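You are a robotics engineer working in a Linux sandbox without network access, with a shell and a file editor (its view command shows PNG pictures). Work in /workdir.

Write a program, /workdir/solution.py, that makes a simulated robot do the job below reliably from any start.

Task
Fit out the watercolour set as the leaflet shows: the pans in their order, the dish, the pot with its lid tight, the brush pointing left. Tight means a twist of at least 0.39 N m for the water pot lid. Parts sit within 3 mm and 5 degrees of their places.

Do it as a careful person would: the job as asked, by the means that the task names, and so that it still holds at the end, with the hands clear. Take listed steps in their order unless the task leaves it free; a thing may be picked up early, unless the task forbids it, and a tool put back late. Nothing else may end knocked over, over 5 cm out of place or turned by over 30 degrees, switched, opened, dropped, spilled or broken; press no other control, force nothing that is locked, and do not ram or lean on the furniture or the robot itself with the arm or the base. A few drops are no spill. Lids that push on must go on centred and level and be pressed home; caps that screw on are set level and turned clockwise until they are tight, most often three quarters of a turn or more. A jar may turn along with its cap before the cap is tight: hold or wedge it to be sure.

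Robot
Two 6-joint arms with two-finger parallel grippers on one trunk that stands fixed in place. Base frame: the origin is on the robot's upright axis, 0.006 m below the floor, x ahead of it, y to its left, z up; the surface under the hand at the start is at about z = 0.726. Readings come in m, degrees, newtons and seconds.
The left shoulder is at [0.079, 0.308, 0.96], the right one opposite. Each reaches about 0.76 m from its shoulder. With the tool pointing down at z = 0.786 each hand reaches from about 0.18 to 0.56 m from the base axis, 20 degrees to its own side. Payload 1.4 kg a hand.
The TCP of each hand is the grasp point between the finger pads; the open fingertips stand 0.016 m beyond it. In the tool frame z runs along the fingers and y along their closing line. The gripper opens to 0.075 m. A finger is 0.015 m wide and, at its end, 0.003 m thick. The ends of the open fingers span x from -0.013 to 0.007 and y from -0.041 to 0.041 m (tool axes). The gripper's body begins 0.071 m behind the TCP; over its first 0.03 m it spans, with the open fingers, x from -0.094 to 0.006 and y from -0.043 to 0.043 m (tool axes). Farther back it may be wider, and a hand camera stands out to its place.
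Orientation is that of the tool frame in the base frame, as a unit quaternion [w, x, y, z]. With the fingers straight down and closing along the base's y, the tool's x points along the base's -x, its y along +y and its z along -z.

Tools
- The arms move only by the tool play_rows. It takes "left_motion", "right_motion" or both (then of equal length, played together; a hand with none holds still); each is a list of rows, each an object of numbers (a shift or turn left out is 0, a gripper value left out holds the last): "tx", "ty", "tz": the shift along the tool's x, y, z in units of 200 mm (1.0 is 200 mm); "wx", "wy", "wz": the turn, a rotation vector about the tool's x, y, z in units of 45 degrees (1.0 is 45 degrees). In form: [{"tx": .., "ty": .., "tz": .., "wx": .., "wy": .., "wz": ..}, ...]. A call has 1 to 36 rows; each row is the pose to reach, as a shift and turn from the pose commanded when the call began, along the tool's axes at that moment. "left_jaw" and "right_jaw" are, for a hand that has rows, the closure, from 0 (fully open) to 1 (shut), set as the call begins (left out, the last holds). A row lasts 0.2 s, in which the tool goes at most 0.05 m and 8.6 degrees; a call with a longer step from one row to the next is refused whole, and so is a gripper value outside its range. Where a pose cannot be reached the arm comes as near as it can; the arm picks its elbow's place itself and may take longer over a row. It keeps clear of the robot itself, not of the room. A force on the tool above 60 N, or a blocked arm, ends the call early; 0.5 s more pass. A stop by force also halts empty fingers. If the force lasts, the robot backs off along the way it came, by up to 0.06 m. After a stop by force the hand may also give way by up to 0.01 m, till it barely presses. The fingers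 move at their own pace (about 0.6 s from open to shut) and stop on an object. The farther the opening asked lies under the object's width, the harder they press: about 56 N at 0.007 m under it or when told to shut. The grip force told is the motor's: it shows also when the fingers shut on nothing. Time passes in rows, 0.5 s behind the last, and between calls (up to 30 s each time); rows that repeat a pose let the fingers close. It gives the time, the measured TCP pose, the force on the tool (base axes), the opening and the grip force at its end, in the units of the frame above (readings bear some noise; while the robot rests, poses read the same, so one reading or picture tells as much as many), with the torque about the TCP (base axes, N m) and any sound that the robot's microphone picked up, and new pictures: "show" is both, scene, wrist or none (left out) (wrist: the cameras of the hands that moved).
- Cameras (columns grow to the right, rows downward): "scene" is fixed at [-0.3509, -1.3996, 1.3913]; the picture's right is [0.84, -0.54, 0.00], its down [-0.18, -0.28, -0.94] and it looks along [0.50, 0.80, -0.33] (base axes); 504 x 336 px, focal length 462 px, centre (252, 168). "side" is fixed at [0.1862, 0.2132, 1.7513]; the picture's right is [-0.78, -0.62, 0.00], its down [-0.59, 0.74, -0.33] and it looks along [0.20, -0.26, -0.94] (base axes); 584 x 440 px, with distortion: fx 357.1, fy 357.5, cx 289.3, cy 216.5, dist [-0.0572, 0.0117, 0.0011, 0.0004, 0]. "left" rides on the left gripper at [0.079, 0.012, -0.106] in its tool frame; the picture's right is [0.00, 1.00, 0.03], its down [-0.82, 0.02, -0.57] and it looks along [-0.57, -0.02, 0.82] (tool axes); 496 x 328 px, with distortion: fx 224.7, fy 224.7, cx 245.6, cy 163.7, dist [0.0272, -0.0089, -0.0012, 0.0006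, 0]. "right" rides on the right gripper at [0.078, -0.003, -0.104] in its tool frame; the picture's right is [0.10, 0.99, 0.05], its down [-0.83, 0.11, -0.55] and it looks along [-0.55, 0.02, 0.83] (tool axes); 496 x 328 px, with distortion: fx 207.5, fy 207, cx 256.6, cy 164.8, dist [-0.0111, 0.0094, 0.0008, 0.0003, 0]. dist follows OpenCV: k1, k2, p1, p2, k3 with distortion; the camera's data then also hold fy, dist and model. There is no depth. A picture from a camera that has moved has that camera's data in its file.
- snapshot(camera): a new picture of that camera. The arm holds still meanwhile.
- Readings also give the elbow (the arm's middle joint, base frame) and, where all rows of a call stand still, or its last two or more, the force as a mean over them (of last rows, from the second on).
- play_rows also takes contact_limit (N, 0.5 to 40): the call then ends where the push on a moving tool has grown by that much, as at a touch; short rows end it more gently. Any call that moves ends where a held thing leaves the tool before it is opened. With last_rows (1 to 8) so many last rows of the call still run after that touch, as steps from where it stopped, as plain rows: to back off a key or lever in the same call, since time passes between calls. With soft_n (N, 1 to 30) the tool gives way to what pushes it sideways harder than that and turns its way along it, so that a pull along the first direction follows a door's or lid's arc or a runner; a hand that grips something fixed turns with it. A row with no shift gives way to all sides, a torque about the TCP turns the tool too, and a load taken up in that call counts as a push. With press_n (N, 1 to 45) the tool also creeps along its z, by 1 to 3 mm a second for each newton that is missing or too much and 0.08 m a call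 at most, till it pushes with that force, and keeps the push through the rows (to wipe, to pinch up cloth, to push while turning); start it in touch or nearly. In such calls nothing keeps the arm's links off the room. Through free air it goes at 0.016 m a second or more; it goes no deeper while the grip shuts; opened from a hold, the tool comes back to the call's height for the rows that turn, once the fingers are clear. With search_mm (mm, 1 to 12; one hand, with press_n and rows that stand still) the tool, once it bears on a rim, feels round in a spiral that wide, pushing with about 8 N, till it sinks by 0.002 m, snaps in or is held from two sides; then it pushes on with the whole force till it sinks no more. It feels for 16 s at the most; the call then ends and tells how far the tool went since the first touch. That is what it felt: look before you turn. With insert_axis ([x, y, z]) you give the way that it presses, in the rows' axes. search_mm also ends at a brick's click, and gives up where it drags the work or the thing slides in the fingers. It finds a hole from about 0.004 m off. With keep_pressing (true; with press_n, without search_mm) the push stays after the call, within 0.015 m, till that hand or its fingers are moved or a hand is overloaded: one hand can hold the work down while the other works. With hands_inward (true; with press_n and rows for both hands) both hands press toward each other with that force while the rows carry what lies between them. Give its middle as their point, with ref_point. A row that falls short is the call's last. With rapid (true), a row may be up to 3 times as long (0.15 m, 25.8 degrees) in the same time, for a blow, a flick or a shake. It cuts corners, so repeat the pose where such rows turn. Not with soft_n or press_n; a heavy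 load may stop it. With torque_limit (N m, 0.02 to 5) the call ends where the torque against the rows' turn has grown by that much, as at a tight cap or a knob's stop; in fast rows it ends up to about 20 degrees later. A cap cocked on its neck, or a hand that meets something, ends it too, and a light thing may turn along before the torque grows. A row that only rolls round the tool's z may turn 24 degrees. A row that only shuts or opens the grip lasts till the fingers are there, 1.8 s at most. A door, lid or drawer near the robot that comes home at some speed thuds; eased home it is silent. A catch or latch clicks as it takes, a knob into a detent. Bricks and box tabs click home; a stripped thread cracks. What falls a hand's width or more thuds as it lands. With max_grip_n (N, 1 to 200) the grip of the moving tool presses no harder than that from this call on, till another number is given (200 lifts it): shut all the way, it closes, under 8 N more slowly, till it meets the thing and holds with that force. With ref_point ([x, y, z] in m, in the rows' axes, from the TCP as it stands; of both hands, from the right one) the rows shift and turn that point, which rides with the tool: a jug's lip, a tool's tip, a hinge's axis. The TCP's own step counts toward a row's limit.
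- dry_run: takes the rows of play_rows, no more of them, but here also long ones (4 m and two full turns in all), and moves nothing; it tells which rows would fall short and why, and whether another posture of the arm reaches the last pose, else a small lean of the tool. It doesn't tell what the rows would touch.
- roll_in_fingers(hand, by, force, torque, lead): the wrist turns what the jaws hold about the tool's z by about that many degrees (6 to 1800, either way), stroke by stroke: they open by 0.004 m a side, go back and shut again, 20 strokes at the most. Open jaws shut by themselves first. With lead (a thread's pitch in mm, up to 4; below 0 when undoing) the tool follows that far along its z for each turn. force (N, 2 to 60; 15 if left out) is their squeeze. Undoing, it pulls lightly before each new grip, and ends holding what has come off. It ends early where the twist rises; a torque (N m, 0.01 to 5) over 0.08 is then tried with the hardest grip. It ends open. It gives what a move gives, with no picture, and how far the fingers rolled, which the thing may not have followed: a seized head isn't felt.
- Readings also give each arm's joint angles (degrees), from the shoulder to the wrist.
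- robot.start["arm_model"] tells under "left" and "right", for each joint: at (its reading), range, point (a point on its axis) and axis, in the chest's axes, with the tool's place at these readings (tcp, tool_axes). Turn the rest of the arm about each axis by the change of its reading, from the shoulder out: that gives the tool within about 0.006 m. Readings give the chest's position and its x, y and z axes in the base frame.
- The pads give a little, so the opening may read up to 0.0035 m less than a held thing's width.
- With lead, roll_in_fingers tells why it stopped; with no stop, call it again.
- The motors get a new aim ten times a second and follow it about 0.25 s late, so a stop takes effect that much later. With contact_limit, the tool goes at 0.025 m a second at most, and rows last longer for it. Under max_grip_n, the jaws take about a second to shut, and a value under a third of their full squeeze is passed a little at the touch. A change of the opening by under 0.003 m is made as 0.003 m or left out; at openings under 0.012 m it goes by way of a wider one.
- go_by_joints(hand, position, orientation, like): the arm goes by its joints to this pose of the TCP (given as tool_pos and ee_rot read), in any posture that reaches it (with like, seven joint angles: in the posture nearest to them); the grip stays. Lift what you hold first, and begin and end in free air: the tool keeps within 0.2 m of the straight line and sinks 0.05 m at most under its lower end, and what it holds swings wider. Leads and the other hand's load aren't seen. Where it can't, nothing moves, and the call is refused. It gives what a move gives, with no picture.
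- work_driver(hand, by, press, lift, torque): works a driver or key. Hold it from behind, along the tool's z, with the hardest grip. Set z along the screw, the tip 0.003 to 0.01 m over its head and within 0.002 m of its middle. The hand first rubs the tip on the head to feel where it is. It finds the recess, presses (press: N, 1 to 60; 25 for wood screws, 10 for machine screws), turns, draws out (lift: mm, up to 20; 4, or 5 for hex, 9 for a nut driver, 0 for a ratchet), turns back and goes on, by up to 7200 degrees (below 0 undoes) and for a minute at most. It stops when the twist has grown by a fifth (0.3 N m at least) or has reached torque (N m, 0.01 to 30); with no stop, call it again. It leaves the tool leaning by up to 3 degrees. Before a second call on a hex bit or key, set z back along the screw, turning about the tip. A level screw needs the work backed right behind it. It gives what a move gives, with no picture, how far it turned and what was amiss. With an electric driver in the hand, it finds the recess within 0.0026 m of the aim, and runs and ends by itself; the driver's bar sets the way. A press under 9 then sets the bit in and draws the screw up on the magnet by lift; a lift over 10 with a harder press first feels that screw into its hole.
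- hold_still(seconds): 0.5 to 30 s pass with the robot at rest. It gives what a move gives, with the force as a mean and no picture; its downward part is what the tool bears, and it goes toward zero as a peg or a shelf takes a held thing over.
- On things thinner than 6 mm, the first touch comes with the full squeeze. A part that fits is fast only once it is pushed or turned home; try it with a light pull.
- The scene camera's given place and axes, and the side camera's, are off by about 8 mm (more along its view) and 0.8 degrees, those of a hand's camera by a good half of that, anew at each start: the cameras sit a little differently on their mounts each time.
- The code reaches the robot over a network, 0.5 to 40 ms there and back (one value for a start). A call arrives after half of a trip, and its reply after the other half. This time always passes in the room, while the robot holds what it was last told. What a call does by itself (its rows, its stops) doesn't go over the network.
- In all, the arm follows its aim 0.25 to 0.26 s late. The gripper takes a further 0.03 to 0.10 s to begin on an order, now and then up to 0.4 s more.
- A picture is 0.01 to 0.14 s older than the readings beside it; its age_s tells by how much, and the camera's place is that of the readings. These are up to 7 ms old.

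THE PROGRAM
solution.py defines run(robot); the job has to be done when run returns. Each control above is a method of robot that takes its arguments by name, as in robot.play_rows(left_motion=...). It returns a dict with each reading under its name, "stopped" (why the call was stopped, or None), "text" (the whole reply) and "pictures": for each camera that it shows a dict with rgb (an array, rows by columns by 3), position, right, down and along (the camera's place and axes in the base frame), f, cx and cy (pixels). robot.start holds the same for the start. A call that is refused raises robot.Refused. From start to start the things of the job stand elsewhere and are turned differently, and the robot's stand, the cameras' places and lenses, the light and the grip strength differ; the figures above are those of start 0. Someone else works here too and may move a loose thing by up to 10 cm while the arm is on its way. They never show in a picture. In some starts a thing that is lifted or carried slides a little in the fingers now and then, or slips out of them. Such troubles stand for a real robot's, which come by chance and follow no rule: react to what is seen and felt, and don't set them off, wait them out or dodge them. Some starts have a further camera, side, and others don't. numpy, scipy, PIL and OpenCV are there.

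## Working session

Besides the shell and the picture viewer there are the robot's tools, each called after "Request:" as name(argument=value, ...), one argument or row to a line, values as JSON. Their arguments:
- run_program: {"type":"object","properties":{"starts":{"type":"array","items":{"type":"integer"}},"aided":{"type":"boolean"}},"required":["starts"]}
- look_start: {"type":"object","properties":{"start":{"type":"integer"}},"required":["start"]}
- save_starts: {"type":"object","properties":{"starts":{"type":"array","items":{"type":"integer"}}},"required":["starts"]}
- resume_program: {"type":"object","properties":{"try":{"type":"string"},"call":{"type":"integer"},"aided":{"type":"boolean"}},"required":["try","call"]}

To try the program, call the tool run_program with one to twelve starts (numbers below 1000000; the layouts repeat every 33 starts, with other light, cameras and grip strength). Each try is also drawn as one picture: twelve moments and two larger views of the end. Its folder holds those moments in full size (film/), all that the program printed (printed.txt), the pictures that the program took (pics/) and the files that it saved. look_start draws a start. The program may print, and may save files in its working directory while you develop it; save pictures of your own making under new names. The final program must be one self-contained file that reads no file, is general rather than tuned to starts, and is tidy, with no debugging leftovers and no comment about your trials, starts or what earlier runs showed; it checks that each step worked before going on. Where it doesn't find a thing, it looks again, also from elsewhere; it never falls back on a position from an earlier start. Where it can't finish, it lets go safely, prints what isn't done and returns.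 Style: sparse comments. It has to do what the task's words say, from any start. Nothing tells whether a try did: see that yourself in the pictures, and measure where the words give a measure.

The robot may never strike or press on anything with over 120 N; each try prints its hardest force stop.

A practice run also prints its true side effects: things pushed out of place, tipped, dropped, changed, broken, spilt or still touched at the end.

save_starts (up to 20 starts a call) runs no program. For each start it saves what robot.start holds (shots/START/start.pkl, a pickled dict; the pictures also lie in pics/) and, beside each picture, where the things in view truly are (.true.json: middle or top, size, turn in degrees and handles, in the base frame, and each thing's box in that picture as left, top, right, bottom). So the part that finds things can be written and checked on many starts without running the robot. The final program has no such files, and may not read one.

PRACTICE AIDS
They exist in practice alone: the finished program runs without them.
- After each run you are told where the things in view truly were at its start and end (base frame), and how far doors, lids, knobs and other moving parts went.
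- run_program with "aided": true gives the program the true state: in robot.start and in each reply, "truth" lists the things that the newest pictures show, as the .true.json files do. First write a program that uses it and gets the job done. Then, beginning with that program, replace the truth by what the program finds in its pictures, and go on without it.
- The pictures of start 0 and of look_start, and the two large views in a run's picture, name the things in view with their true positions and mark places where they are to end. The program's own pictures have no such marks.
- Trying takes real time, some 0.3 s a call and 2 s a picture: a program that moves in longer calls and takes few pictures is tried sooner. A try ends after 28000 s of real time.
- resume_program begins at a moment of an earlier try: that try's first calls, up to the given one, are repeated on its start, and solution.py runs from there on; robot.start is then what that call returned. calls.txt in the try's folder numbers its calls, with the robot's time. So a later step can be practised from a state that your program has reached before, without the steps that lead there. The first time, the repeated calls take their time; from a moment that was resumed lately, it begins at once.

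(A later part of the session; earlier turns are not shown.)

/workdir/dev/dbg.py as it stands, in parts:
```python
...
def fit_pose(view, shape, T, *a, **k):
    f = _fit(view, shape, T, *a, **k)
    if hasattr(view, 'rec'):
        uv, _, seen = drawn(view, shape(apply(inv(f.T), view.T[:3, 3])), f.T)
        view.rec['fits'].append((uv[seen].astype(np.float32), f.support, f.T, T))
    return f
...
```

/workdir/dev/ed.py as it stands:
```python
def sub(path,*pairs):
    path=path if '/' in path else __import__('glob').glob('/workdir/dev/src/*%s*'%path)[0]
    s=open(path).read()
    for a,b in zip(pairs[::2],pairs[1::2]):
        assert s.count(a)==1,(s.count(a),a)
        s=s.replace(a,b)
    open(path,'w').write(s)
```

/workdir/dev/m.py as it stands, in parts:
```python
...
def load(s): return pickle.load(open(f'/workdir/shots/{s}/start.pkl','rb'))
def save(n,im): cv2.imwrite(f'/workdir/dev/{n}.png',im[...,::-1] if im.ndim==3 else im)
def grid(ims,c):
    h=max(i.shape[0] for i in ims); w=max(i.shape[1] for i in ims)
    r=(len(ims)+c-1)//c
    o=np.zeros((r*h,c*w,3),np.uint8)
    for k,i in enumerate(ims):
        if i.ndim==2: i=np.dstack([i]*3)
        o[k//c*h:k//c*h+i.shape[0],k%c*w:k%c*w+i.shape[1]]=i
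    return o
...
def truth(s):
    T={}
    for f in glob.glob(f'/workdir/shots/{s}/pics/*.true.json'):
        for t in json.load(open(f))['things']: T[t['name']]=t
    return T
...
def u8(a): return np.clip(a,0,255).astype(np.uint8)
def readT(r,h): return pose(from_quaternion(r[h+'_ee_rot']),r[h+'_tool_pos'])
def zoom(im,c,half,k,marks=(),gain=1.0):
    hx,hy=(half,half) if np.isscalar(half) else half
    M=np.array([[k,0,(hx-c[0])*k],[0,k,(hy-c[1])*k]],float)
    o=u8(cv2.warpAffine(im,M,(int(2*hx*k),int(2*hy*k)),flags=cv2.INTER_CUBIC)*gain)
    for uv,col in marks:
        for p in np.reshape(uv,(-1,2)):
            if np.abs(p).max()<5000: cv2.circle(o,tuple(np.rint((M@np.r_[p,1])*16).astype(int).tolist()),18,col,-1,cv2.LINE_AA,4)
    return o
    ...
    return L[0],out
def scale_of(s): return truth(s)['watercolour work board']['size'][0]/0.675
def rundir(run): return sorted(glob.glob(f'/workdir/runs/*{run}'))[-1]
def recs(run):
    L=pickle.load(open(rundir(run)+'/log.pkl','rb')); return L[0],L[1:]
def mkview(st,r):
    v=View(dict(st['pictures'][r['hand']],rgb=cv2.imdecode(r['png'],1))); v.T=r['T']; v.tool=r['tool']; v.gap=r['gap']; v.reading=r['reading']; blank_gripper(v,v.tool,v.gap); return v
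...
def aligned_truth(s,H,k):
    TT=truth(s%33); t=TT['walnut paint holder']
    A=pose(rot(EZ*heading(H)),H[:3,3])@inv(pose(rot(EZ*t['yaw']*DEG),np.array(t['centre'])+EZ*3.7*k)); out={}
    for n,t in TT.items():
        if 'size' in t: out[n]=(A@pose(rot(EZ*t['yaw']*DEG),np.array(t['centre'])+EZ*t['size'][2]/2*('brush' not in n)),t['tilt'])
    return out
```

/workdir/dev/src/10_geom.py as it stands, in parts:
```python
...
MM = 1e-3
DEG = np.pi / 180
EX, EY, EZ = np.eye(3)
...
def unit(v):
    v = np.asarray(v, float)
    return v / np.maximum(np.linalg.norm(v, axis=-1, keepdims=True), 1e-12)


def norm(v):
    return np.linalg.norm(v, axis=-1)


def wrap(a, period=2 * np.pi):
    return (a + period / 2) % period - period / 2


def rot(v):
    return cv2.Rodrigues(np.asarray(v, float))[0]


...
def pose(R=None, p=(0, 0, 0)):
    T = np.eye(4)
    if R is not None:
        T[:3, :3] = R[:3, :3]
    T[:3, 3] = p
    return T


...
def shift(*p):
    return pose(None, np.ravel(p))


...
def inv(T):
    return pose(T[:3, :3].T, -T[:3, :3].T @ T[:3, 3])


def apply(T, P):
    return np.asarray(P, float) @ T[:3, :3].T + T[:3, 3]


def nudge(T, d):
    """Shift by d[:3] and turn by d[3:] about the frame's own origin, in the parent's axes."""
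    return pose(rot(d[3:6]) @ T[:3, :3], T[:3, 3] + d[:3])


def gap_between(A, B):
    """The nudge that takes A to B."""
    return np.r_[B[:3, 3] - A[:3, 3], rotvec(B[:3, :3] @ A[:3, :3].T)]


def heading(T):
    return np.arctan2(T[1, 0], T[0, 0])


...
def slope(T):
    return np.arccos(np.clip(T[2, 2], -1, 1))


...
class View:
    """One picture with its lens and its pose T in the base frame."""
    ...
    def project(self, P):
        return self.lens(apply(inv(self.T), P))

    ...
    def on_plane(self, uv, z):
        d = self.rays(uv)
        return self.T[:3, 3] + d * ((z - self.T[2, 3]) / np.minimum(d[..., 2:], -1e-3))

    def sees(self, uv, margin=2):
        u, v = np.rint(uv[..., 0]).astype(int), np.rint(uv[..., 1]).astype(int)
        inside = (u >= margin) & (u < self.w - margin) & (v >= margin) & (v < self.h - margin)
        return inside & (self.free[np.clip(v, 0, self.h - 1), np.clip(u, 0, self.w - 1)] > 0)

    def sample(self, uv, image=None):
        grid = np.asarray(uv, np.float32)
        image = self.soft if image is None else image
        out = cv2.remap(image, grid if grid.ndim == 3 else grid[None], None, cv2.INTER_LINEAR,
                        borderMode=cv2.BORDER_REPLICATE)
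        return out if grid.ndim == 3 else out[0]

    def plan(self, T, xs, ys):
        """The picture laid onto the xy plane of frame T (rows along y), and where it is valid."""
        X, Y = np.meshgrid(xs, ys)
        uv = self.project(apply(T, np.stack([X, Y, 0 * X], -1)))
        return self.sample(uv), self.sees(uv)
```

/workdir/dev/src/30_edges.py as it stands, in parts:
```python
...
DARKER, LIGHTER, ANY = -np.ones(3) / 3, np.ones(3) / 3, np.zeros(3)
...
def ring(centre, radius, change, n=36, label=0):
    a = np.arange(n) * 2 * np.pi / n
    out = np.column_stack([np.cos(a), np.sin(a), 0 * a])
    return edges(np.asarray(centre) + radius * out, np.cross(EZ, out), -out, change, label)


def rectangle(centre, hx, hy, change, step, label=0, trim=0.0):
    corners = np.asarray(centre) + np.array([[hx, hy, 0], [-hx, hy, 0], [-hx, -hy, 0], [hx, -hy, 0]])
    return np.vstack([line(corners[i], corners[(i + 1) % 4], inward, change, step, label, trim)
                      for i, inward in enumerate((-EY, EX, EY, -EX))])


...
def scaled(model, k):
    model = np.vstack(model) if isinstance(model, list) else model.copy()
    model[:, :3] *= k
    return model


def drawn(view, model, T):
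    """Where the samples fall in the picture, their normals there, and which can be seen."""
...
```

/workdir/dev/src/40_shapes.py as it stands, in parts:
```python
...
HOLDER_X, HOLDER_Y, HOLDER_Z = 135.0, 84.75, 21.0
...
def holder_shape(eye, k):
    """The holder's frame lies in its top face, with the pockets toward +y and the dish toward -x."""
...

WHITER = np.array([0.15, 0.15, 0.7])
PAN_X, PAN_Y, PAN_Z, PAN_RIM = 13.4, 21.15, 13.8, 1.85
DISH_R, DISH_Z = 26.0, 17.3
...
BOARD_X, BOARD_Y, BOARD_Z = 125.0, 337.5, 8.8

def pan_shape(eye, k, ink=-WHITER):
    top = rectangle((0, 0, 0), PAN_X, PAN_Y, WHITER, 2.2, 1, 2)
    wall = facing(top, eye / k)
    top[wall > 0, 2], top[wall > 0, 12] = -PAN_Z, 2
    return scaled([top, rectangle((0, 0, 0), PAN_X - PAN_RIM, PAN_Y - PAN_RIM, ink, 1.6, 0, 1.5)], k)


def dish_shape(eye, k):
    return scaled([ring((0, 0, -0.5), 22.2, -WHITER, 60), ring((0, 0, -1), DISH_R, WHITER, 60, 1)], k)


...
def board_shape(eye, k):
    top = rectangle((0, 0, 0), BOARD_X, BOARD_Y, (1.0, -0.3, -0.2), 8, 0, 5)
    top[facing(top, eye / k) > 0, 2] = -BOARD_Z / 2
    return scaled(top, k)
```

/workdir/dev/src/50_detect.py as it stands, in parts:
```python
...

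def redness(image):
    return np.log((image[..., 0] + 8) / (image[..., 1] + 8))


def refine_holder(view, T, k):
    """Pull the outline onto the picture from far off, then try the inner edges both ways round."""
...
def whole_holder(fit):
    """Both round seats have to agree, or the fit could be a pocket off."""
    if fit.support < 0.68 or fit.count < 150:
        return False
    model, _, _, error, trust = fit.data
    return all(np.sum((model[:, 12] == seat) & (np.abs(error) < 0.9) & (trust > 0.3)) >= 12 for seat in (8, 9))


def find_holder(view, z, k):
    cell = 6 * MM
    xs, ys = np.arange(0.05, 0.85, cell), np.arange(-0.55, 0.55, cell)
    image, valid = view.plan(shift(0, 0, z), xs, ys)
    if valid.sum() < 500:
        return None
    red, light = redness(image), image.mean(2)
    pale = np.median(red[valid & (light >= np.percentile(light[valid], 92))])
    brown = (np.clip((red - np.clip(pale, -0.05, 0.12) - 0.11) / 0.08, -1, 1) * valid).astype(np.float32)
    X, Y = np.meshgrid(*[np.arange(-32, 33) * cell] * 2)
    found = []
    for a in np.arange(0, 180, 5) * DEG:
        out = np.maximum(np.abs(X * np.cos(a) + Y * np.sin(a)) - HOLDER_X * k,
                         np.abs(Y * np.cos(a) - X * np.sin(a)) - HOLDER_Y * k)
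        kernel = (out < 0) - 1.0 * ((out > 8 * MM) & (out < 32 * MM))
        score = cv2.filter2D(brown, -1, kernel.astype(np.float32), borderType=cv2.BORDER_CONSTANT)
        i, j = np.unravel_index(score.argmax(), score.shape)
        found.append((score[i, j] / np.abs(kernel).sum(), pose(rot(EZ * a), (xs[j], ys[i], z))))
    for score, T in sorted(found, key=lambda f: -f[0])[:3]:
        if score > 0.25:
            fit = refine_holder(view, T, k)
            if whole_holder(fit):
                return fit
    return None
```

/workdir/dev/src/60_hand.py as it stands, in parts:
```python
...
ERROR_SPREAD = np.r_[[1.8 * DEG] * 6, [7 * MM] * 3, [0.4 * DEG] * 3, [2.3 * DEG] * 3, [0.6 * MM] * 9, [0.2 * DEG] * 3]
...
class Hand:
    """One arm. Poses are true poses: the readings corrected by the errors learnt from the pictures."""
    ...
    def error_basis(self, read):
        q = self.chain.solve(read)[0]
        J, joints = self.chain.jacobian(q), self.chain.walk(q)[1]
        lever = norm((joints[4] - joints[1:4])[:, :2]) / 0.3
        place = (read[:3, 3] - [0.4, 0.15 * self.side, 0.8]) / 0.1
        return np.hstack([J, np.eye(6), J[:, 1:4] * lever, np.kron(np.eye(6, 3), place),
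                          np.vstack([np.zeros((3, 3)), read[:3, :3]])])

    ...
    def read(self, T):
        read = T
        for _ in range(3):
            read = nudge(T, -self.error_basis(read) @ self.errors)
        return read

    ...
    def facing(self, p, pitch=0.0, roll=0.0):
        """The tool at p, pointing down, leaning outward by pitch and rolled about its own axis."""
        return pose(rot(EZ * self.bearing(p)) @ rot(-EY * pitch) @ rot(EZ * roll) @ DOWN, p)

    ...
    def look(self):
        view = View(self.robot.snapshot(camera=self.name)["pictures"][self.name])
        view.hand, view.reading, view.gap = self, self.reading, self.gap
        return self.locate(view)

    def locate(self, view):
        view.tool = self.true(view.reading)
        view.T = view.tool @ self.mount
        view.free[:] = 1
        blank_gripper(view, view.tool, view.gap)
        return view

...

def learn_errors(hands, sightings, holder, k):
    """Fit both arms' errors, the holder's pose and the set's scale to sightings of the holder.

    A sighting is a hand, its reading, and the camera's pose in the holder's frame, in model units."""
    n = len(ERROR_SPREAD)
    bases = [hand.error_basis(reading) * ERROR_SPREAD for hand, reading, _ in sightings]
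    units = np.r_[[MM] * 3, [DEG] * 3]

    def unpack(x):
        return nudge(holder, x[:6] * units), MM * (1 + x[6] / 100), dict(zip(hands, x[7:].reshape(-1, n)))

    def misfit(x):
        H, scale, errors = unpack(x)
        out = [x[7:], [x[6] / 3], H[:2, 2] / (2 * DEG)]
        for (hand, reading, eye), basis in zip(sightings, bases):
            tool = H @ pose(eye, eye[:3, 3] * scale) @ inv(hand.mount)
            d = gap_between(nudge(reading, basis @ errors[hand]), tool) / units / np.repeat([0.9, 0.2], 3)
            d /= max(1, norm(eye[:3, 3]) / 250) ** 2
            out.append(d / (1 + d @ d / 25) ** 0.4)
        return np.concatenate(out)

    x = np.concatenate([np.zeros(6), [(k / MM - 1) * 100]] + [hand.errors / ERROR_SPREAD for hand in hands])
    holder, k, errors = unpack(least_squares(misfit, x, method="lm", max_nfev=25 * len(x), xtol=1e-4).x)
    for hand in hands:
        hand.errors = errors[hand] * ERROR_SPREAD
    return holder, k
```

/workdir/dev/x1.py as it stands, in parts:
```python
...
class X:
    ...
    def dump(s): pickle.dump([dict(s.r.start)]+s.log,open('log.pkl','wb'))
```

View /workdir/dev/a.png

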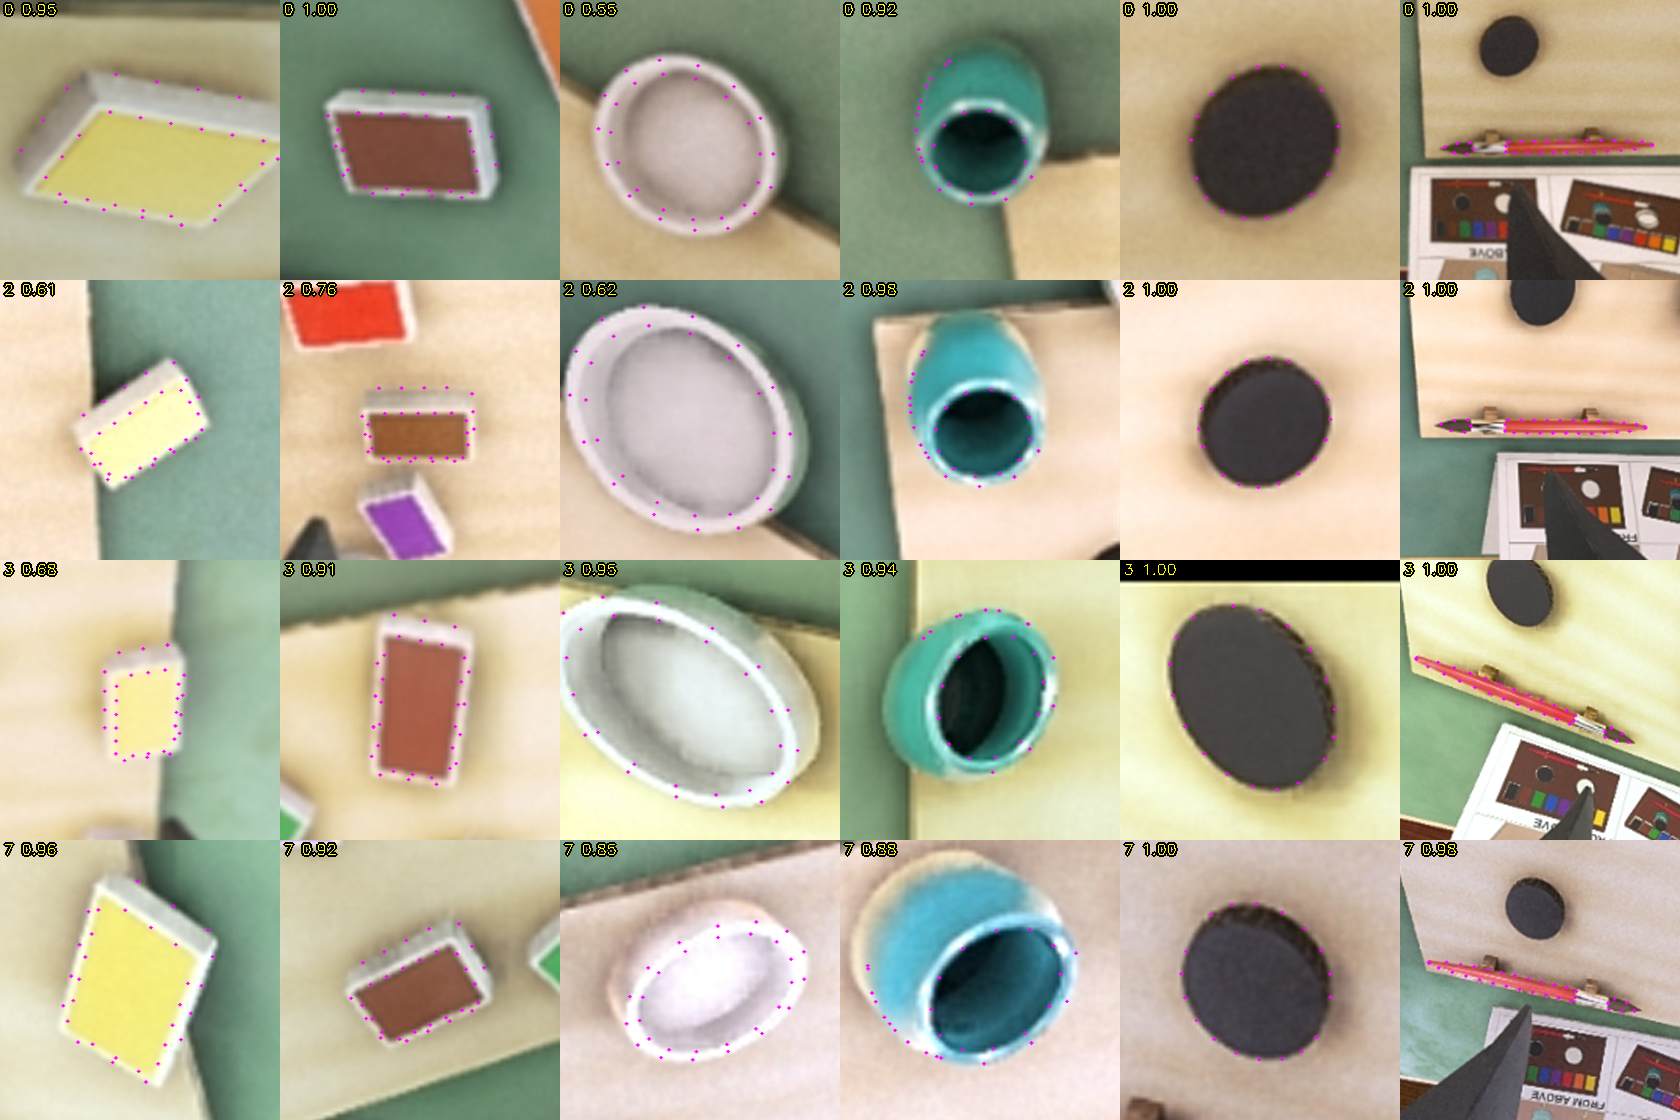

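```bash
cd /workdir/dev; python3 - <<'EOF'
from ed import *
sub('shapes','''def pan_shape(eye, k, ink=-WHITER):
    top = rectangle((0, 0, 0), PAN_X, PAN_Y, WHITER, 2.2, 1, 2)
    wall = facing(top, eye / k)
    top[wall > 0, 2], top[wall > 0, 12] = -PAN_Z, 2
    return scaled([top, rectangle((0, 0, 0), PAN_X - PAN_RIM, PAN_Y - PAN_RIM, ink, 1.6, 0, 1.5)], k)


def dish_shape(eye, k):
    return scaled([ring((0, 0, -0.5), 22.2, -WHITER, 60), ring((0, 0, -1), DISH_R, WHITER, 60, 1)], k)
''','''def paint_shape(eye, k):
    return scaled(rectangle((0, 0, 0), PAN_X - PAN_RIM, PAN_Y - PAN_RIM, -WHITER, 1.6, 0, 1.5), k)


def pan_shape(eye, k):
    top = rectangle((0, 0, 0), PAN_X, PAN_Y, WHITER, 2.2, 1, 2)
    near = facing(top, eye / k) > 0
    top[near, 2], top[near, 12] = -PAN_Z, 2
    return np.vstack([paint_shape(eye, k), scaled(top, k)])


def dish_shape(eye, k):
    return scaled([ring((0, 0, -0.5), 22.2, -WHITER, 60), ring((0, 0, -0.5), 25.6, WHITER, 60)], k)
''','WHITER = np.array([0.15, 0.15, 0.7])','WHITER = np.array([0.25, 0.2, 0.55])')
EOF
cat >> src/50_detect.py <<'EOF'


def spots(view, model, plane, xs, ys, yaws, least, count):
    """The best places of a flat edge model in the picture laid onto a plane."""
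    image, valid = view.plan(plane, xs, ys)
    change, cell = model[0, 9:12], xs[1] - xs[0]
    grey = cv2.GaussianBlur(image @ change.astype(np.float32), (0, 0), 0.7)
    level = cv2.blur(image.mean(2), (7, 7)) + 30
    gx, gy = [cv2.Sobel(grey, cv2.CV_32F, *d) / 8 / level * valid for d in ((1, 0), (0, 1))]
    size = np.sqrt(gx * gx + gy * gy + 0.012 ** 2)
    pad = int(norm(model[:, :2]).max() / cell) + 2
    maps = [np.pad(cv2.dilate(np.maximum((gx * float(np.cos(a)) + gy * float(np.sin(a))) / size, 0) ** 4, None), pad)
            for a in np.arange(24) * 15 * DEG]
    scores = np.zeros((len(yaws),) + grey.shape, np.float32)
    for score, yaw in zip(scores, yaws):
        R = rot(EZ * yaw)
        for row in model[::max(1, len(model) // 32)]:
            x, y = np.rint(R[:2] @ row[:3] / cell).astype(int) + pad
            normal = R @ row[6:9] * np.sign(row[9:12] @ change)
            score += maps[round(np.arctan2(normal[1], normal[0]) / (15 * DEG)) % 24][y:y + len(ys), x:x + len(xs)]
    best = scores.max(0) / len(model[::max(1, len(model) // 32)])
    peaks = np.argwhere((best >= cv2.dilate(best, np.ones((15, 15)))) & (best > least))
    return [plane @ pose(rot(EZ * yaws[scores[:, i, j].argmax()]), (xs[j], ys[i], 0))
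            for i, j in sorted(peaks, key=lambda p: -best[tuple(p)])[:count]]


def patch(view, T, k, xs, ys):
    """The colours at a grid of points (mm) in a frame's xy plane."""
    uv = view.project(apply(T, np.array([(x, y, 0) for x in xs for y in ys]) * k))
    return view.sample(uv)[view.sees(uv)]
EOF
cat > t.py <<'EOF'
from m import *
import time
names='yellow orange red purple blue green brown black'.split()
D={}
for s in (0,1,2,3,4,5,6,7,9,10):
    st,L=recs('010_start%d'%s); H,k=L[0]['H'],L[0]['k']; A=aligned_truth(s,H,k); V=[mkview(st,r) for r in L]
    t0=time.time(); out=[]
    for vi,v in enumerate(V):
        if L[vi]['hand']!='left': continue
        z=H[2,3]-0.010; c=v.on_plane([v.c[0],0.35*v.h],z); span=np.arange(-.24,.24,.0015)
        for T in spots(v,paint_shape(EZ,k),shift(c),span,span,np.arange(0,180,10)*DEG,0.6,14):
            f=fit_pose(v,lambda e:paint_shape(e,k),T,U*[8,8,6,6,6,10])
            p=patch(v,f.T,k,np.linspace(-7,7,5),np.linspace(-14,14,7))
            if len(p)<30: continue
            n=min([n for n in A if 'pan' in n],key=lambda n:norm(A[n][0][:2,3]-f.T[:2,3])); d=gap_between(A[n][0],f.T)[:3]*1000
            rim=v.sample(v.project(apply(f.T,rectangle((0,0,0),13,20.8,ANY,4,0,2)[:,:3]*k)))
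            out.append(dict(n=n.split()[0] if norm(d[:2])<20 else None,sup=f.support,cnt=f.count,p=np.median(p,0),sd=p.std(0).mean(),rim=rim,d=d,vi=vi,T=f.T,dist=norm(v.T[:3,3]-f.T[:3,3])))
    D[s]=out
    print(s,round(time.time()-t0,1),[sum(o['n']==n and o['sup']>.8 for o in out) for n in names+[None]], [np.median([o['d'][2] for o in out if o['n']==n]).round(1).item() for n in names])
pickle.dump(D,open('pans.pkl','wb'))
im=np.zeros((10*9*10,1500,3),np.uint8)
for i,s in enumerate(D):
    for j,n in enumerate(names+[None]):
        for m,o in enumerate([o for o in D[s] if o['n']==n and o['sup']>.8][:50]):
            y=(j*10+i)*10; im[y:y+9,m*30:m*30+20]=u8(o['p']); im[y:y+9,m*30+20:m*30+28]=u8(np.percentile(o['rim'],80,0))
save('a',im[:,:900])
EOF
python3 t.py
```

```text
0 1.9 [np.int64(5), np.int64(8), np.int64(3), np.int64(4), np.int64(5), np.int64(7), np.int64(5), np.int64(4), np.int64(65)] [-5.6, -1.6, -8.2, -5.5, -5.7, -5.5, -2.8, -5.5]
1 1.9 [np.int64(5), np.int64(5), np.int64(4), np.int64(3), np.int64(5), np.int64(9), np.int64(8), np.int64(6), np.int64(90)] [-12.4, -6.8, -6.0, -5.7, -5.6, -6.6, -5.6, -6.2]
2 1.8 [np.int64(2), np.int64(8), np.int64(5), np.int64(2), np.int64(1), np.int64(5), np.int64(3), np.int64(4), np.int64(63)] [-6.0, -1.4, -6.9, -7.3, -5.7, -5.3, -5.6, -4.7]
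3 1.8 [np.int64(2), np.int64(5), 0, np.int64(2), np.int64(4), np.int64(8), np.int64(7), np.int64(6), np.int64(68)] [-7.4, -2.0, nan, -5.1, -7.0, -5.6, -7.4, -6.2]
4 1.8 [np.int64(2), np.int64(6), np.int64(6), np.int64(3), np.int64(7), np.int64(7), np.int64(7), np.int64(7), np.int64(75)] [-3.4, -3.2, -7.5, -8.2, -6.4, -7.0, -6.6, -4.2]
5 1.9 [0, np.int64(2), np.int64(5), np.int64(3), np.int64(8), np.int64(8), np.int64(5), np.int64(4), np.int64(108)] [nan, -2.7, -2.6, -1.5, -4.2, -2.5, -1.3, -4.3]
6 1.8 [np.int64(5), np.int64(6), np.int64(7), np.int64(7), np.int64(4), np.int64(6), np.int64(7), np.int64(6), np.int64(77)] [-9.4, -6.4, -7.6, -7.1, -7.4, -4.8, -7.4, -5.5]
7 1.9 [np.int64(3), np.int64(8), np.int64(6), np.int64(6), np.int64(10), np.int64(6), np.int64(5), np.int64(5), np.int64(84)] [-8.2, -3.6, -3.4, -4.2, -3.3, -4.4, -4.4, -2.6]
9 1.8 [0, 0, np.int64(6), np.int64(10), np.int64(4), np.int64(5), np.int64(7), np.int64(3), np.int64(63)] [nan, nan, -6.1, 0.1, -3.5, -5.4, 0.2, -5.6]
10 1.8 [np.int64(2), np.int64(5), np.int64(7), np.int64(8), np.int64(7), np.int64(7), np.int64(5), np.int64(10), np.int64(54)] [-9.5, -1.4, -2.6, -3.0, -6.4, -1.7, -5.5, -5.7]
numpy/_core/fromnumeric.py:3860: RuntimeWarning: Mean of empty slice.
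  return _methods._mean(a, axis=axis, dtype=dtype,
numpy/_core/_methods.py:144: RuntimeWarning: invalid value encountered in scalar divide
  ret = ret.dtype.type(ret / rcount)
```

View /workdir/dev/a.png

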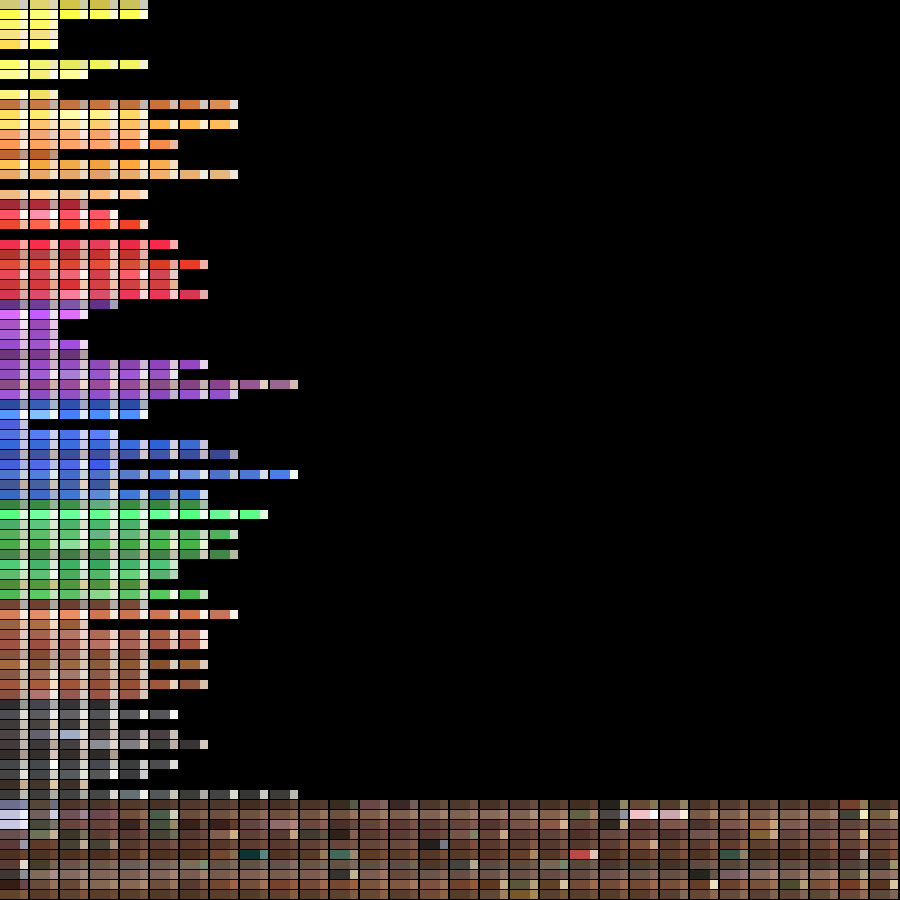

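```bash
cd /workdir/dev; cat > t.py <<'EOF'
from m import *
D=pickle.load(open('pans.pkl','rb'))
E=[];R=[];M=[]
for s in (0,3,4,5,6,9,10):
    st,L=recs('010_start%d'%s); H,k=L[0]['H'],L[0]['k']; kt=scale_of(s)*MM; TT=truth(s)
    E+=[L[0]['errors']/ERROR_SPREAD,L[-1]['errors']/ERROR_SPREAD]
    for r in (L[0],L[-1]):
        h=r['hand']; M.append(gap_between(inv(readT(st,h))@View(st['pictures'][h]).T,r['mount'])/U)
    t=TT['walnut paint holder']; Ht=pose(rot(EZ*t['yaw']*DEG),[*t['centre'][:2],t['foot_top_z'][0]+21*kt]); rows=[]
    for vi,r in enumerate(L):
        obs=[o for o in D[s] if o['vi']==vi and o['n'] and o['sup']>.9]
        if len(obs)<3: continue
        v=mkview(st,r); f=fit_pose(v,lambda e:holder_shape(e,kt),H,U*[10,10,10,3,3,3],search=.008)
        if f.support<.7 or f.count<150: continue
        P=np.array([[*TT[o['n']+' paint pan']['centre'][:2],TT[o['n']+' paint pan']['foot_top_z'][1]] for o in obs]); uv=v.project(np.array([o['T'][:3,3] for o in obs]))
        model,normal,target,err,trust=f.data; g=np.abs(err)<.9
        C0=Ht@inv(f.T)@v.T; est=v.T.copy()
        def res(x):
            v.T=nudge(C0,x[:6]*U); Hh=nudge(Ht,np.r_[x[6:9],0,0,x[9]]*U)
            return np.r_[np.sum((v.project(apply(Hh,model[g,:3]))-target[g])*normal[g],1)/3,(v.project(P)-uv).ravel()/.4,x[6:]/.35]
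        sol=least_squares(res,np.zeros(10)); res(sol.x)
        d=gap_between(Ht,v.T@inv(est)@f.T)/U; b=rot(-EZ*np.arctan2(*(Ht[:3,3]-v.T[:3,3])[1::-1]))
        depth=np.mean([o['dist']*kt/k/norm(p-v.T[:3,3]) for o,p in zip(obs,P)])
        rows.append(np.r_[b@d[:3],b@d[3:],sol.x[8],np.sqrt(np.mean((v.project(P)-uv)**2)),depth,gap_between(v.T,est)/U,gap_between(v.T,r['reading']@r['mount'])[2]*1000])
    print(s,len(rows),np.mean(rows,0).round(2))
print(np.mean(E,0).round(2)); print(np.std(E,0).round(2)); print(np.mean(M,0),np.std(M,0))
EOF
python3 t.py
```

```text
0 4 [ 0.04  0.03  0.08 -0.04  0.16  0.36  0.01  0.17  1.01  0.6   2.83 -6.21  0.1   0.82  0.35 -0.51]
3 4 [ 0.38 -0.07 -0.19  0.24  0.07  0.24  0.03  0.18  1.01 -8.48  6.92 -6.06 -0.04  0.89  1.8  -6.3 ]
4 5 [ 0.42 -0.11 -0.31 -0.12  0.07 -0.25  0.02  0.18  1.02 -9.91  6.76 -6.8   0.34  0.82  2.1  -7.09]
5 6 [  0.71  -0.09  -0.54   0.15  -0.02   0.21   0.04   0.16   1.01 -11.17   2.81  -9.04  -0.25   0.59   1.06  -5.57]
6 7 [ 1.39 -0.11 -1.02  0.06 -0.04  0.13  0.06  0.17  1.03 -0.7   0.39 -5.98  0.31  0.93  0.3   0.17]
9 2 [ 0.46  0.21 -0.03  0.3   0.05  0.27  0.07  0.21  1.01 -2.49  0.52 -3.72  0.98  1.15  0.41 -0.87]
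10 5 [ 1.42  0.34 -0.7   0.53 -0.1   0.24  0.13  0.2   1.02 -1.96  5.15 -7.6   0.12  1.38  1.68 -5.67]
[-0.06  0.1   0.06 -0.04  0.    0.21 -0.    0.    0.    0.19 -0.02  0.07  0.1   0.33  0.64 -0.21  0.04 -0.01  0.02 -0.18  0.14  0.01 -0.06 -0.   -0.1  -0.56  0.02]
[0.63 0.23 0.22 1.1  0.75 0.81 0.47 0.26 0.26 0.3  0.17 0.22 0.1  0.26 0.53 0.22 0.28 0.16 0.22 0.21 0.31 0.17 0.16 0.18 0.48 0.34 0.11]
[-0.505 -0.797  2.427  0.021 -0.005 -0.076] [2.911 2.776 3.625 0.287 0.154 0.181]
```

```bash
cd /workdir/dev; python3 - <<'EOF'
from ed import *
sub('detect','''def find_holder(view, z, k):
    cell = 6 * MM
    xs, ys = np.arange(0.05, 0.85, cell), np.arange(-0.55, 0.55, cell)
    image, valid = view.plan(shift(0, 0, z), xs, ys)
''','''def find_slabs(evidence, z, half):
    """Poses of a rectangle that covers the evidence, one for each direction, the best first."""
    cell = TABLE_X[1] - TABLE_X[0]
    n = int(norm(half) / cell) + 6
    X, Y = np.meshgrid(*[np.arange(-n, n + 1) * cell] * 2)
    found = []
    for a in np.arange(-90, 90, 4) * DEG:
        out = np.maximum(np.abs(X * np.cos(a) + Y * np.sin(a)) - half[0], np.abs(Y * np.cos(a) - X * np.sin(a)) - half[1])
        kernel = (out < 0) - 1.0 * ((out > 8 * MM) & (out < 32 * MM))
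        score = cv2.filter2D(evidence.astype(np.float32), -1, kernel.astype(np.float32), borderType=cv2.BORDER_CONSTANT)
        i, j = np.unravel_index(score.argmax(), score.shape)
        found.append((score[i, j] / np.abs(kernel).sum(), pose(rot(EZ * a), (TABLE_X[j], TABLE_Y[i], z))))
    return [T for score, T in sorted(found, key=lambda f: -f[0]) if score > 0.22]


def find_holder(view, z, k):
    image, valid = view.plan(shift(0, 0, z), TABLE_X, TABLE_Y)
''','''    brown = (np.clip((red - np.clip(pale, -0.05, 0.12) - 0.11) / 0.08, -1, 1) * valid).astype(np.float32)
    X, Y = np.meshgrid(*[np.arange(-32, 33) * cell] * 2)
    found = []
    for a in np.arange(0, 180, 5) * DEG:
        out = np.maximum(np.abs(X * np.cos(a) + Y * np.sin(a)) - HOLDER_X * k,
                         np.abs(Y * np.cos(a) - X * np.sin(a)) - HOLDER_Y * k)
        kernel = (out < 0) - 1.0 * ((out > 8 * MM) & (out < 32 * MM))
        score = cv2.filter2D(brown, -1, kernel.astype(np.float32), borderType=cv2.BORDER_CONSTANT)
        i, j = np.unravel_index(score.argmax(), score.shape)
        found.append((score[i, j] / np.abs(kernel).sum(), pose(rot(EZ * a), (xs[j], ys[i], z))))
    for score, T in sorted(found, key=lambda f: -f[0])[:3]:
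        if score > 0.25:
            fit = refine_holder(view, T, k)
            if whole_holder(fit):
                return fit
    return None
''','''    brown = np.clip((red - np.clip(pale, -0.05, 0.12) - 0.11) / 0.08, -1, 1) * valid
    fits = (refine_holder(view, T, k) for T in find_slabs(brown, z, np.array([HOLDER_X, HOLDER_Y]) * k)[:3])
    return next(filter(whole_holder, fits), None)


def find_board(views, z, k):
    votes, count = 0, 0
    for view in views:
        image, valid = view.plan(shift(0, 0, z), TABLE_X, TABLE_Y)
        red, light = redness(image), image.mean(2)
        pale = (red > -0.1) & (red < 0.3) & (light > 0.72 * np.percentile(light * valid, 98))
        votes, count = votes + valid * (1.0 * pale - (red < -0.13)), count + valid
    return next(iter(find_slabs(votes / (count + 1), z, np.array([BOARD_X, BOARD_Y]) * k)), None)


def board_rays(view, board, k):
    """A few lines of sight (camera axes) that graze the board's edges, each with its edge sample."""
    fit = fit_pose(view, lambda eye: board_shape(eye, k), board, np.r_[[6 * MM] * 3, [0.6 * DEG] * 3],
                   reaches=(12, 8, 5, 3, 2))
    if fit.count < 15:
        return []
    model, _, target, error, trust = fit.data
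    out = []
    for inward in (EX, -EX, EY, -EY):
        good = np.flatnonzero((model[:, 6:9] @ inward > 0.5) & (np.abs(error) < 0.6) & (trust > 0.6))
        for i in good[[1, -2]] if len(good) > 9 else ():
            out.append((view.rays(target[i]) @ view.T[:3, :3], model[i, :3] / k, model[i, 3:6]))
    return out
''','def redness(image):','''TABLE_X, TABLE_Y = np.arange(0.05, 0.9, 6 * MM), np.arange(-0.7, 0.7, 6 * MM)


def redness(image):''')
s=open('src/60_hand.py').read()
s=s[:s.index('def learn_errors')]+'''def learn_errors(hands, views, holder, board, k):
    """Fit both arms' errors, the poses of holder and board and the set's scale to what the views saw of them."""
    views = [view for view in views if view.eye is not None or view.grazing]
    bases = [view.hand.error_basis(view.reading) * ERROR_SPREAD for view in views]
    units = np.r_[[MM] * 3, [DEG] * 3]

    def unpack(x):
        return (nudge(holder, x[:6] * units), nudge(board, np.r_[x[6:9], 0, 0, x[9]] * units), MM * (1 + x[10] / 100),
                dict(zip(hands, x[11:].reshape(len(hands), -1))))

    def misfit(x):
        H, B, scale, errors = unpack(x)
        out = [x[11:], [x[10] / 3], x[6:10] / 50, H[:2, 2] / (2 * DEG)]
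        for view, basis in zip(views, bases):
            tool = nudge(view.reading, basis @ errors[view.hand])
            if view.eye is not None:
                d = gap_between(tool, H @ pose(view.eye, view.eye[:3, 3] * scale) @ inv(view.hand.mount))
                d /= units * np.repeat([0.9, 0.2], 3) * max(1, norm(view.eye[:3, 3]) / 250) ** 2
                out.append(d / (1 + d @ d / 25) ** 0.4)
            if view.grazing:
                rays, points, tangents = map(np.array, zip(*view.grazing))
                C = inv(B) @ tool @ view.hand.mount
                sight = points * scale - C[:3, 3]
                d = np.sum(unit(np.cross(rays @ C[:3, :3].T, tangents)) * unit(sight), 1) / 0.005
                out.append(d / (1 + d * d / 6) ** 0.4)
        return np.concatenate(out)

    x = np.concatenate([np.zeros(10), [(k / MM - 1) * 100]] + [hand.errors / ERROR_SPREAD for hand in hands])
    holder, board, k, errors = unpack(least_squares(misfit, x, max_nfev=15, ftol=1e-3).x)
    for hand in hands:
        hand.errors = errors[hand] * ERROR_SPREAD
    return holder, board, k
'''
open('src/60_hand.py','w').write(s)
sub('hand','''        view.hand, view.reading, view.gap = self, self.reading, self.gap
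''','''        view.hand, view.reading, view.gap = self, self.reading, self.gap
        view.eye, view.grazing = None, []
''')
EOF
cat >> m.py <<'EOF'
def replay(s):
    st,L=recs('010_start%d'%s); H,k=L[0]['H'],L[0]['k']
    class R: start=st
    hands={n:Hand(R,n) for n in('left','right')}; V=[]
    for r in L:
        v=mkview(st,r); h=v.hand=hands[r['hand']]; h.errors,h.mount=r['errors'],r['mount']; v.eye=None; v.grazing=[]; V.append(v)
    return list(hands.values()),V,H,k
EOF
cat > t.py <<'EOF'
from m import *
import time
E=[];C={}
for s in (0,1,2,3,4,5,6,7,9,10):
    hands,V,H,k=replay(s); TT=truth(s); t0=time.time()
    for v in V:
        f=fit_pose(v,lambda e:holder_shape(e,k),H,U*[10,10,10,3,3,3],search=.008,reaches=(4,3,2,1.5))
        if whole_holder(f): e=inv(f.T)@v.T; v.eye=pose(e,e[:3,3]/k)
    B=find_board(V[:12],H[2,3]-21*k,k); B0=B
    for it in range(2):
        for v in V: v.grazing=board_rays(v.hand.locate(v),B,k)
        H,B,k=learn_errors(hands,V,H,B,k)
    t=TT['walnut paint holder']; b=TT['watercolour work board']
    print(s,round(time.time()-t0),sum(v.eye is not None for v in V),sum(len(v.grazing) for v in V),((H[:3, 3] - [*t['centre'][:2], t['centre'][2] + 3.7 * k]) * 1000).round(1),np.array([wrap(heading(H) - t['yaw'] * DEG) / DEG, slope(H) / DEG - t['tilt'], k * 1e5 - b['size'][0] / 0.00675]).round(2),
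      ((B[:3,3]-[*b['centre'][:2],b['foot_top_z'][0]+8.8*k])*1000).round(1),round((H[2,3]-B[2,3])/k,1),(gap_between(B0,B)/U).round(0)[[0,1,5]])
    E.append([h.errors/ERROR_SPREAD for h in hands]); C[s]=(H,B,k,[h.errors for h in hands])
print(np.mean(E,0).round(1)); pickle.dump(C,open('calib.pkl','wb'))
EOF
python3 t.py
```

```text
0 4 22 198 [-0.4  6.2 -5.4] [ 1.48  0.5  -0.72] [-1.9  8.4 -4.7] 21.4 [11.  2.  2.]
1 3 20 218 [ 7.4  5.2 -5.2] [ 0.89 -1.13 -0.37] [ 7.1  7.4 -6.5] 19.9 [6. 0. 1.]
2 4 26 204 [-12.7   5.9  -2.8] [-0.09 -0.88 -0.14] [-11.9   5.1  -3.3] 21.6 [17. -7.  2.]
3 3 22 228 [-1.4  9.1 -4.2] [2.08 0.33 0.42] [-1.5 12.8 -4.4] 20.7 [13. -4. -2.]
4 4 22 216 [-6.2 13.3 -6.8] [ 2.3   0.64 -0.11] [-7.1 17.2 -6.8] 20.8 [10.  0.  3.]
5 3 23 216 [-9.7  2.6 -6.7] [ 0.94  0.36 -0.22] [-11.    3.   -6.5] 20.5 [10. -5.  2.]
6 3 18 222 [-2.3  1.  -5.4] [ 0.48  0.48 -0.64] [-2.9  2.8 -5.4] 21.1 [10. -2.  1.]
7 3 20 218 [ 0.9 -4.9 -2.5] [-0.37 -0.54 -0.93] [ 0.  -6.8 -3.3] 21.3 [8. 0. 0.]
9 3 22 210 [-6.   2.8 -3.7] [ 0.66  0.52 -0.68] [-7.3  2.5 -3.7] 21.1 [12.  2.  1.]
10 3 17 204 [-4.   9.2 -5. ] [ 1.4   0.58 -0.54] [-5.  10.8 -4.9] 21.3 [11. -7. -0.]
[[-0.3 -0.1  0.2  0.4 -0.1 -0.   0.2 -0.   0.1  0.5 -1.5  0.3  0.2  0.3  1.9 -0.4 -0.2  0.1 -0.4 -0.7 -0.4  0.3 -0.  -0.1 -0.3 -0.8 -0.1]
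 [ 0.3 -0.1 -0.1 -0.9 -0.2  0.4 -0.2  0.  -0.1 -0.2 -0.7 -0.3  0.1  0.3  1.8  0.1 -0.3 -0.3  0.  -0.8  0.6  0.2 -0.1  0.2  0.1 -0.4  0.1]]
```

```bash
cd /workdir/dev; python3 - <<'EOF'
from ed import *
sub('shapes','''    top = rectangle((0, 0, 0), BOARD_X, BOARD_Y, (1.0, -0.3, -0.2), 8, 0, 5)
    top[facing(top, eye / k) > 0, 2] = -BOARD_Z / 2
    return scaled(top, k)''','''    return scaled(rectangle((0, 0, 0), BOARD_X, BOARD_Y, (0.8, 0.1, 0.1), 8, 0, 5), k)''')
EOF
python3 t.py; cat > t2.py <<'EOF'
from m import *
C=pickle.load(open('calib.pkl','rb')); o=[]
for s in (0,4):
    hands,V,H,k=replay(s); H,B,k,E=C[s]
    for h,e in zip(hands,E): h.errors=e
    for i in (4,10,18,34):
        v=V[i].hand.locate(V[i]); uv=drawn(v,board_shape(EZ,k),B)[0][::2]
        p=apply(B,[-BOARD_X*k,np.clip(apply(inv(B),v.T[:3,3])[1],-.3,.3),0])
        o.append(zoom(v.rgb,v.project(p),(45,30),4,[(uv,(255,0,255))]))
save('a',grid(o,4))
EOF
python3 t2.py
```

```text
0 4 22 196 [-0.7  6.6 -7.5] [ 1.5   0.75 -0.42] [-2.2  8.4 -7.7] 22.3 [11.  2.  2.]
1 4 20 218 [ 7.6  5.7 -5.6] [ 0.94 -1.18 -0.09] [ 6.3  7.4 -7.5] 20.4 [5. 0. 1.]
2 4 26 204 [-13.1   6.3  -3.4] [ 0.   -1.03  0.06] [-13.2   5.7  -4.5] 22.1 [16. -6.  2.]
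3 4 22 230 [-1.5  8.7 -5.2] [2.01 0.5  0.69] [-1.7 12.5 -5.8] 21.2 [13. -5. -2.]
4 4 22 214 [-6.7 12.9 -7.2] [ 2.26  0.83 -0.02] [-8.3 17.1 -7.4] 21.0 [9. 0. 3.]
5 3 23 212 [-9.9  2.  -7. ] [ 0.9   0.45 -0.03] [-11.5   2.4  -7. ] 20.7 [10. -6.  2.]
6 3 18 220 [-3.5  1.9 -5. ] [ 0.58  0.62 -0.48] [-4.4  3.3 -5.1] 21.3 [ 9. -2.  1.]
7 3 20 220 [ 0.5 -4.6 -4.2] [-0.39 -0.79 -0.76] [-1.2 -6.9 -5.8] 22.0 [7. 0. 0.]
9 3 22 208 [-6.5  2.9 -4.5] [ 0.7   0.73 -0.47] [-8.1  2.9 -4.8] 21.4 [11.  2.  1.]
10 3 17 202 [-4.3  9.1 -7.1] [ 1.34  0.79 -0.24] [-5.5 10.5 -7.5] 21.7 [10. -8. -0.]
[[-0.3 -0.1 -0.   0.6 -0.  -0.   0.2  0.   0.   0.3 -1.2  0.3  0.2  0.3  1.8 -0.7 -0.1  0.1 -0.4 -0.7 -0.3  0.2  0.  -0.1 -0.2 -0.8 -0.1]
 [ 0.3 -0.1 -0.2 -0.9 -0.2  0.5 -0.2 -0.  -0.  -0.1 -0.4 -0.2  0.1  0.4  1.9 -0.  -0.3 -0.2 -0.  -0.6  0.5  0.1 -0.   0.3  0.1 -0.4  0.2]]
```

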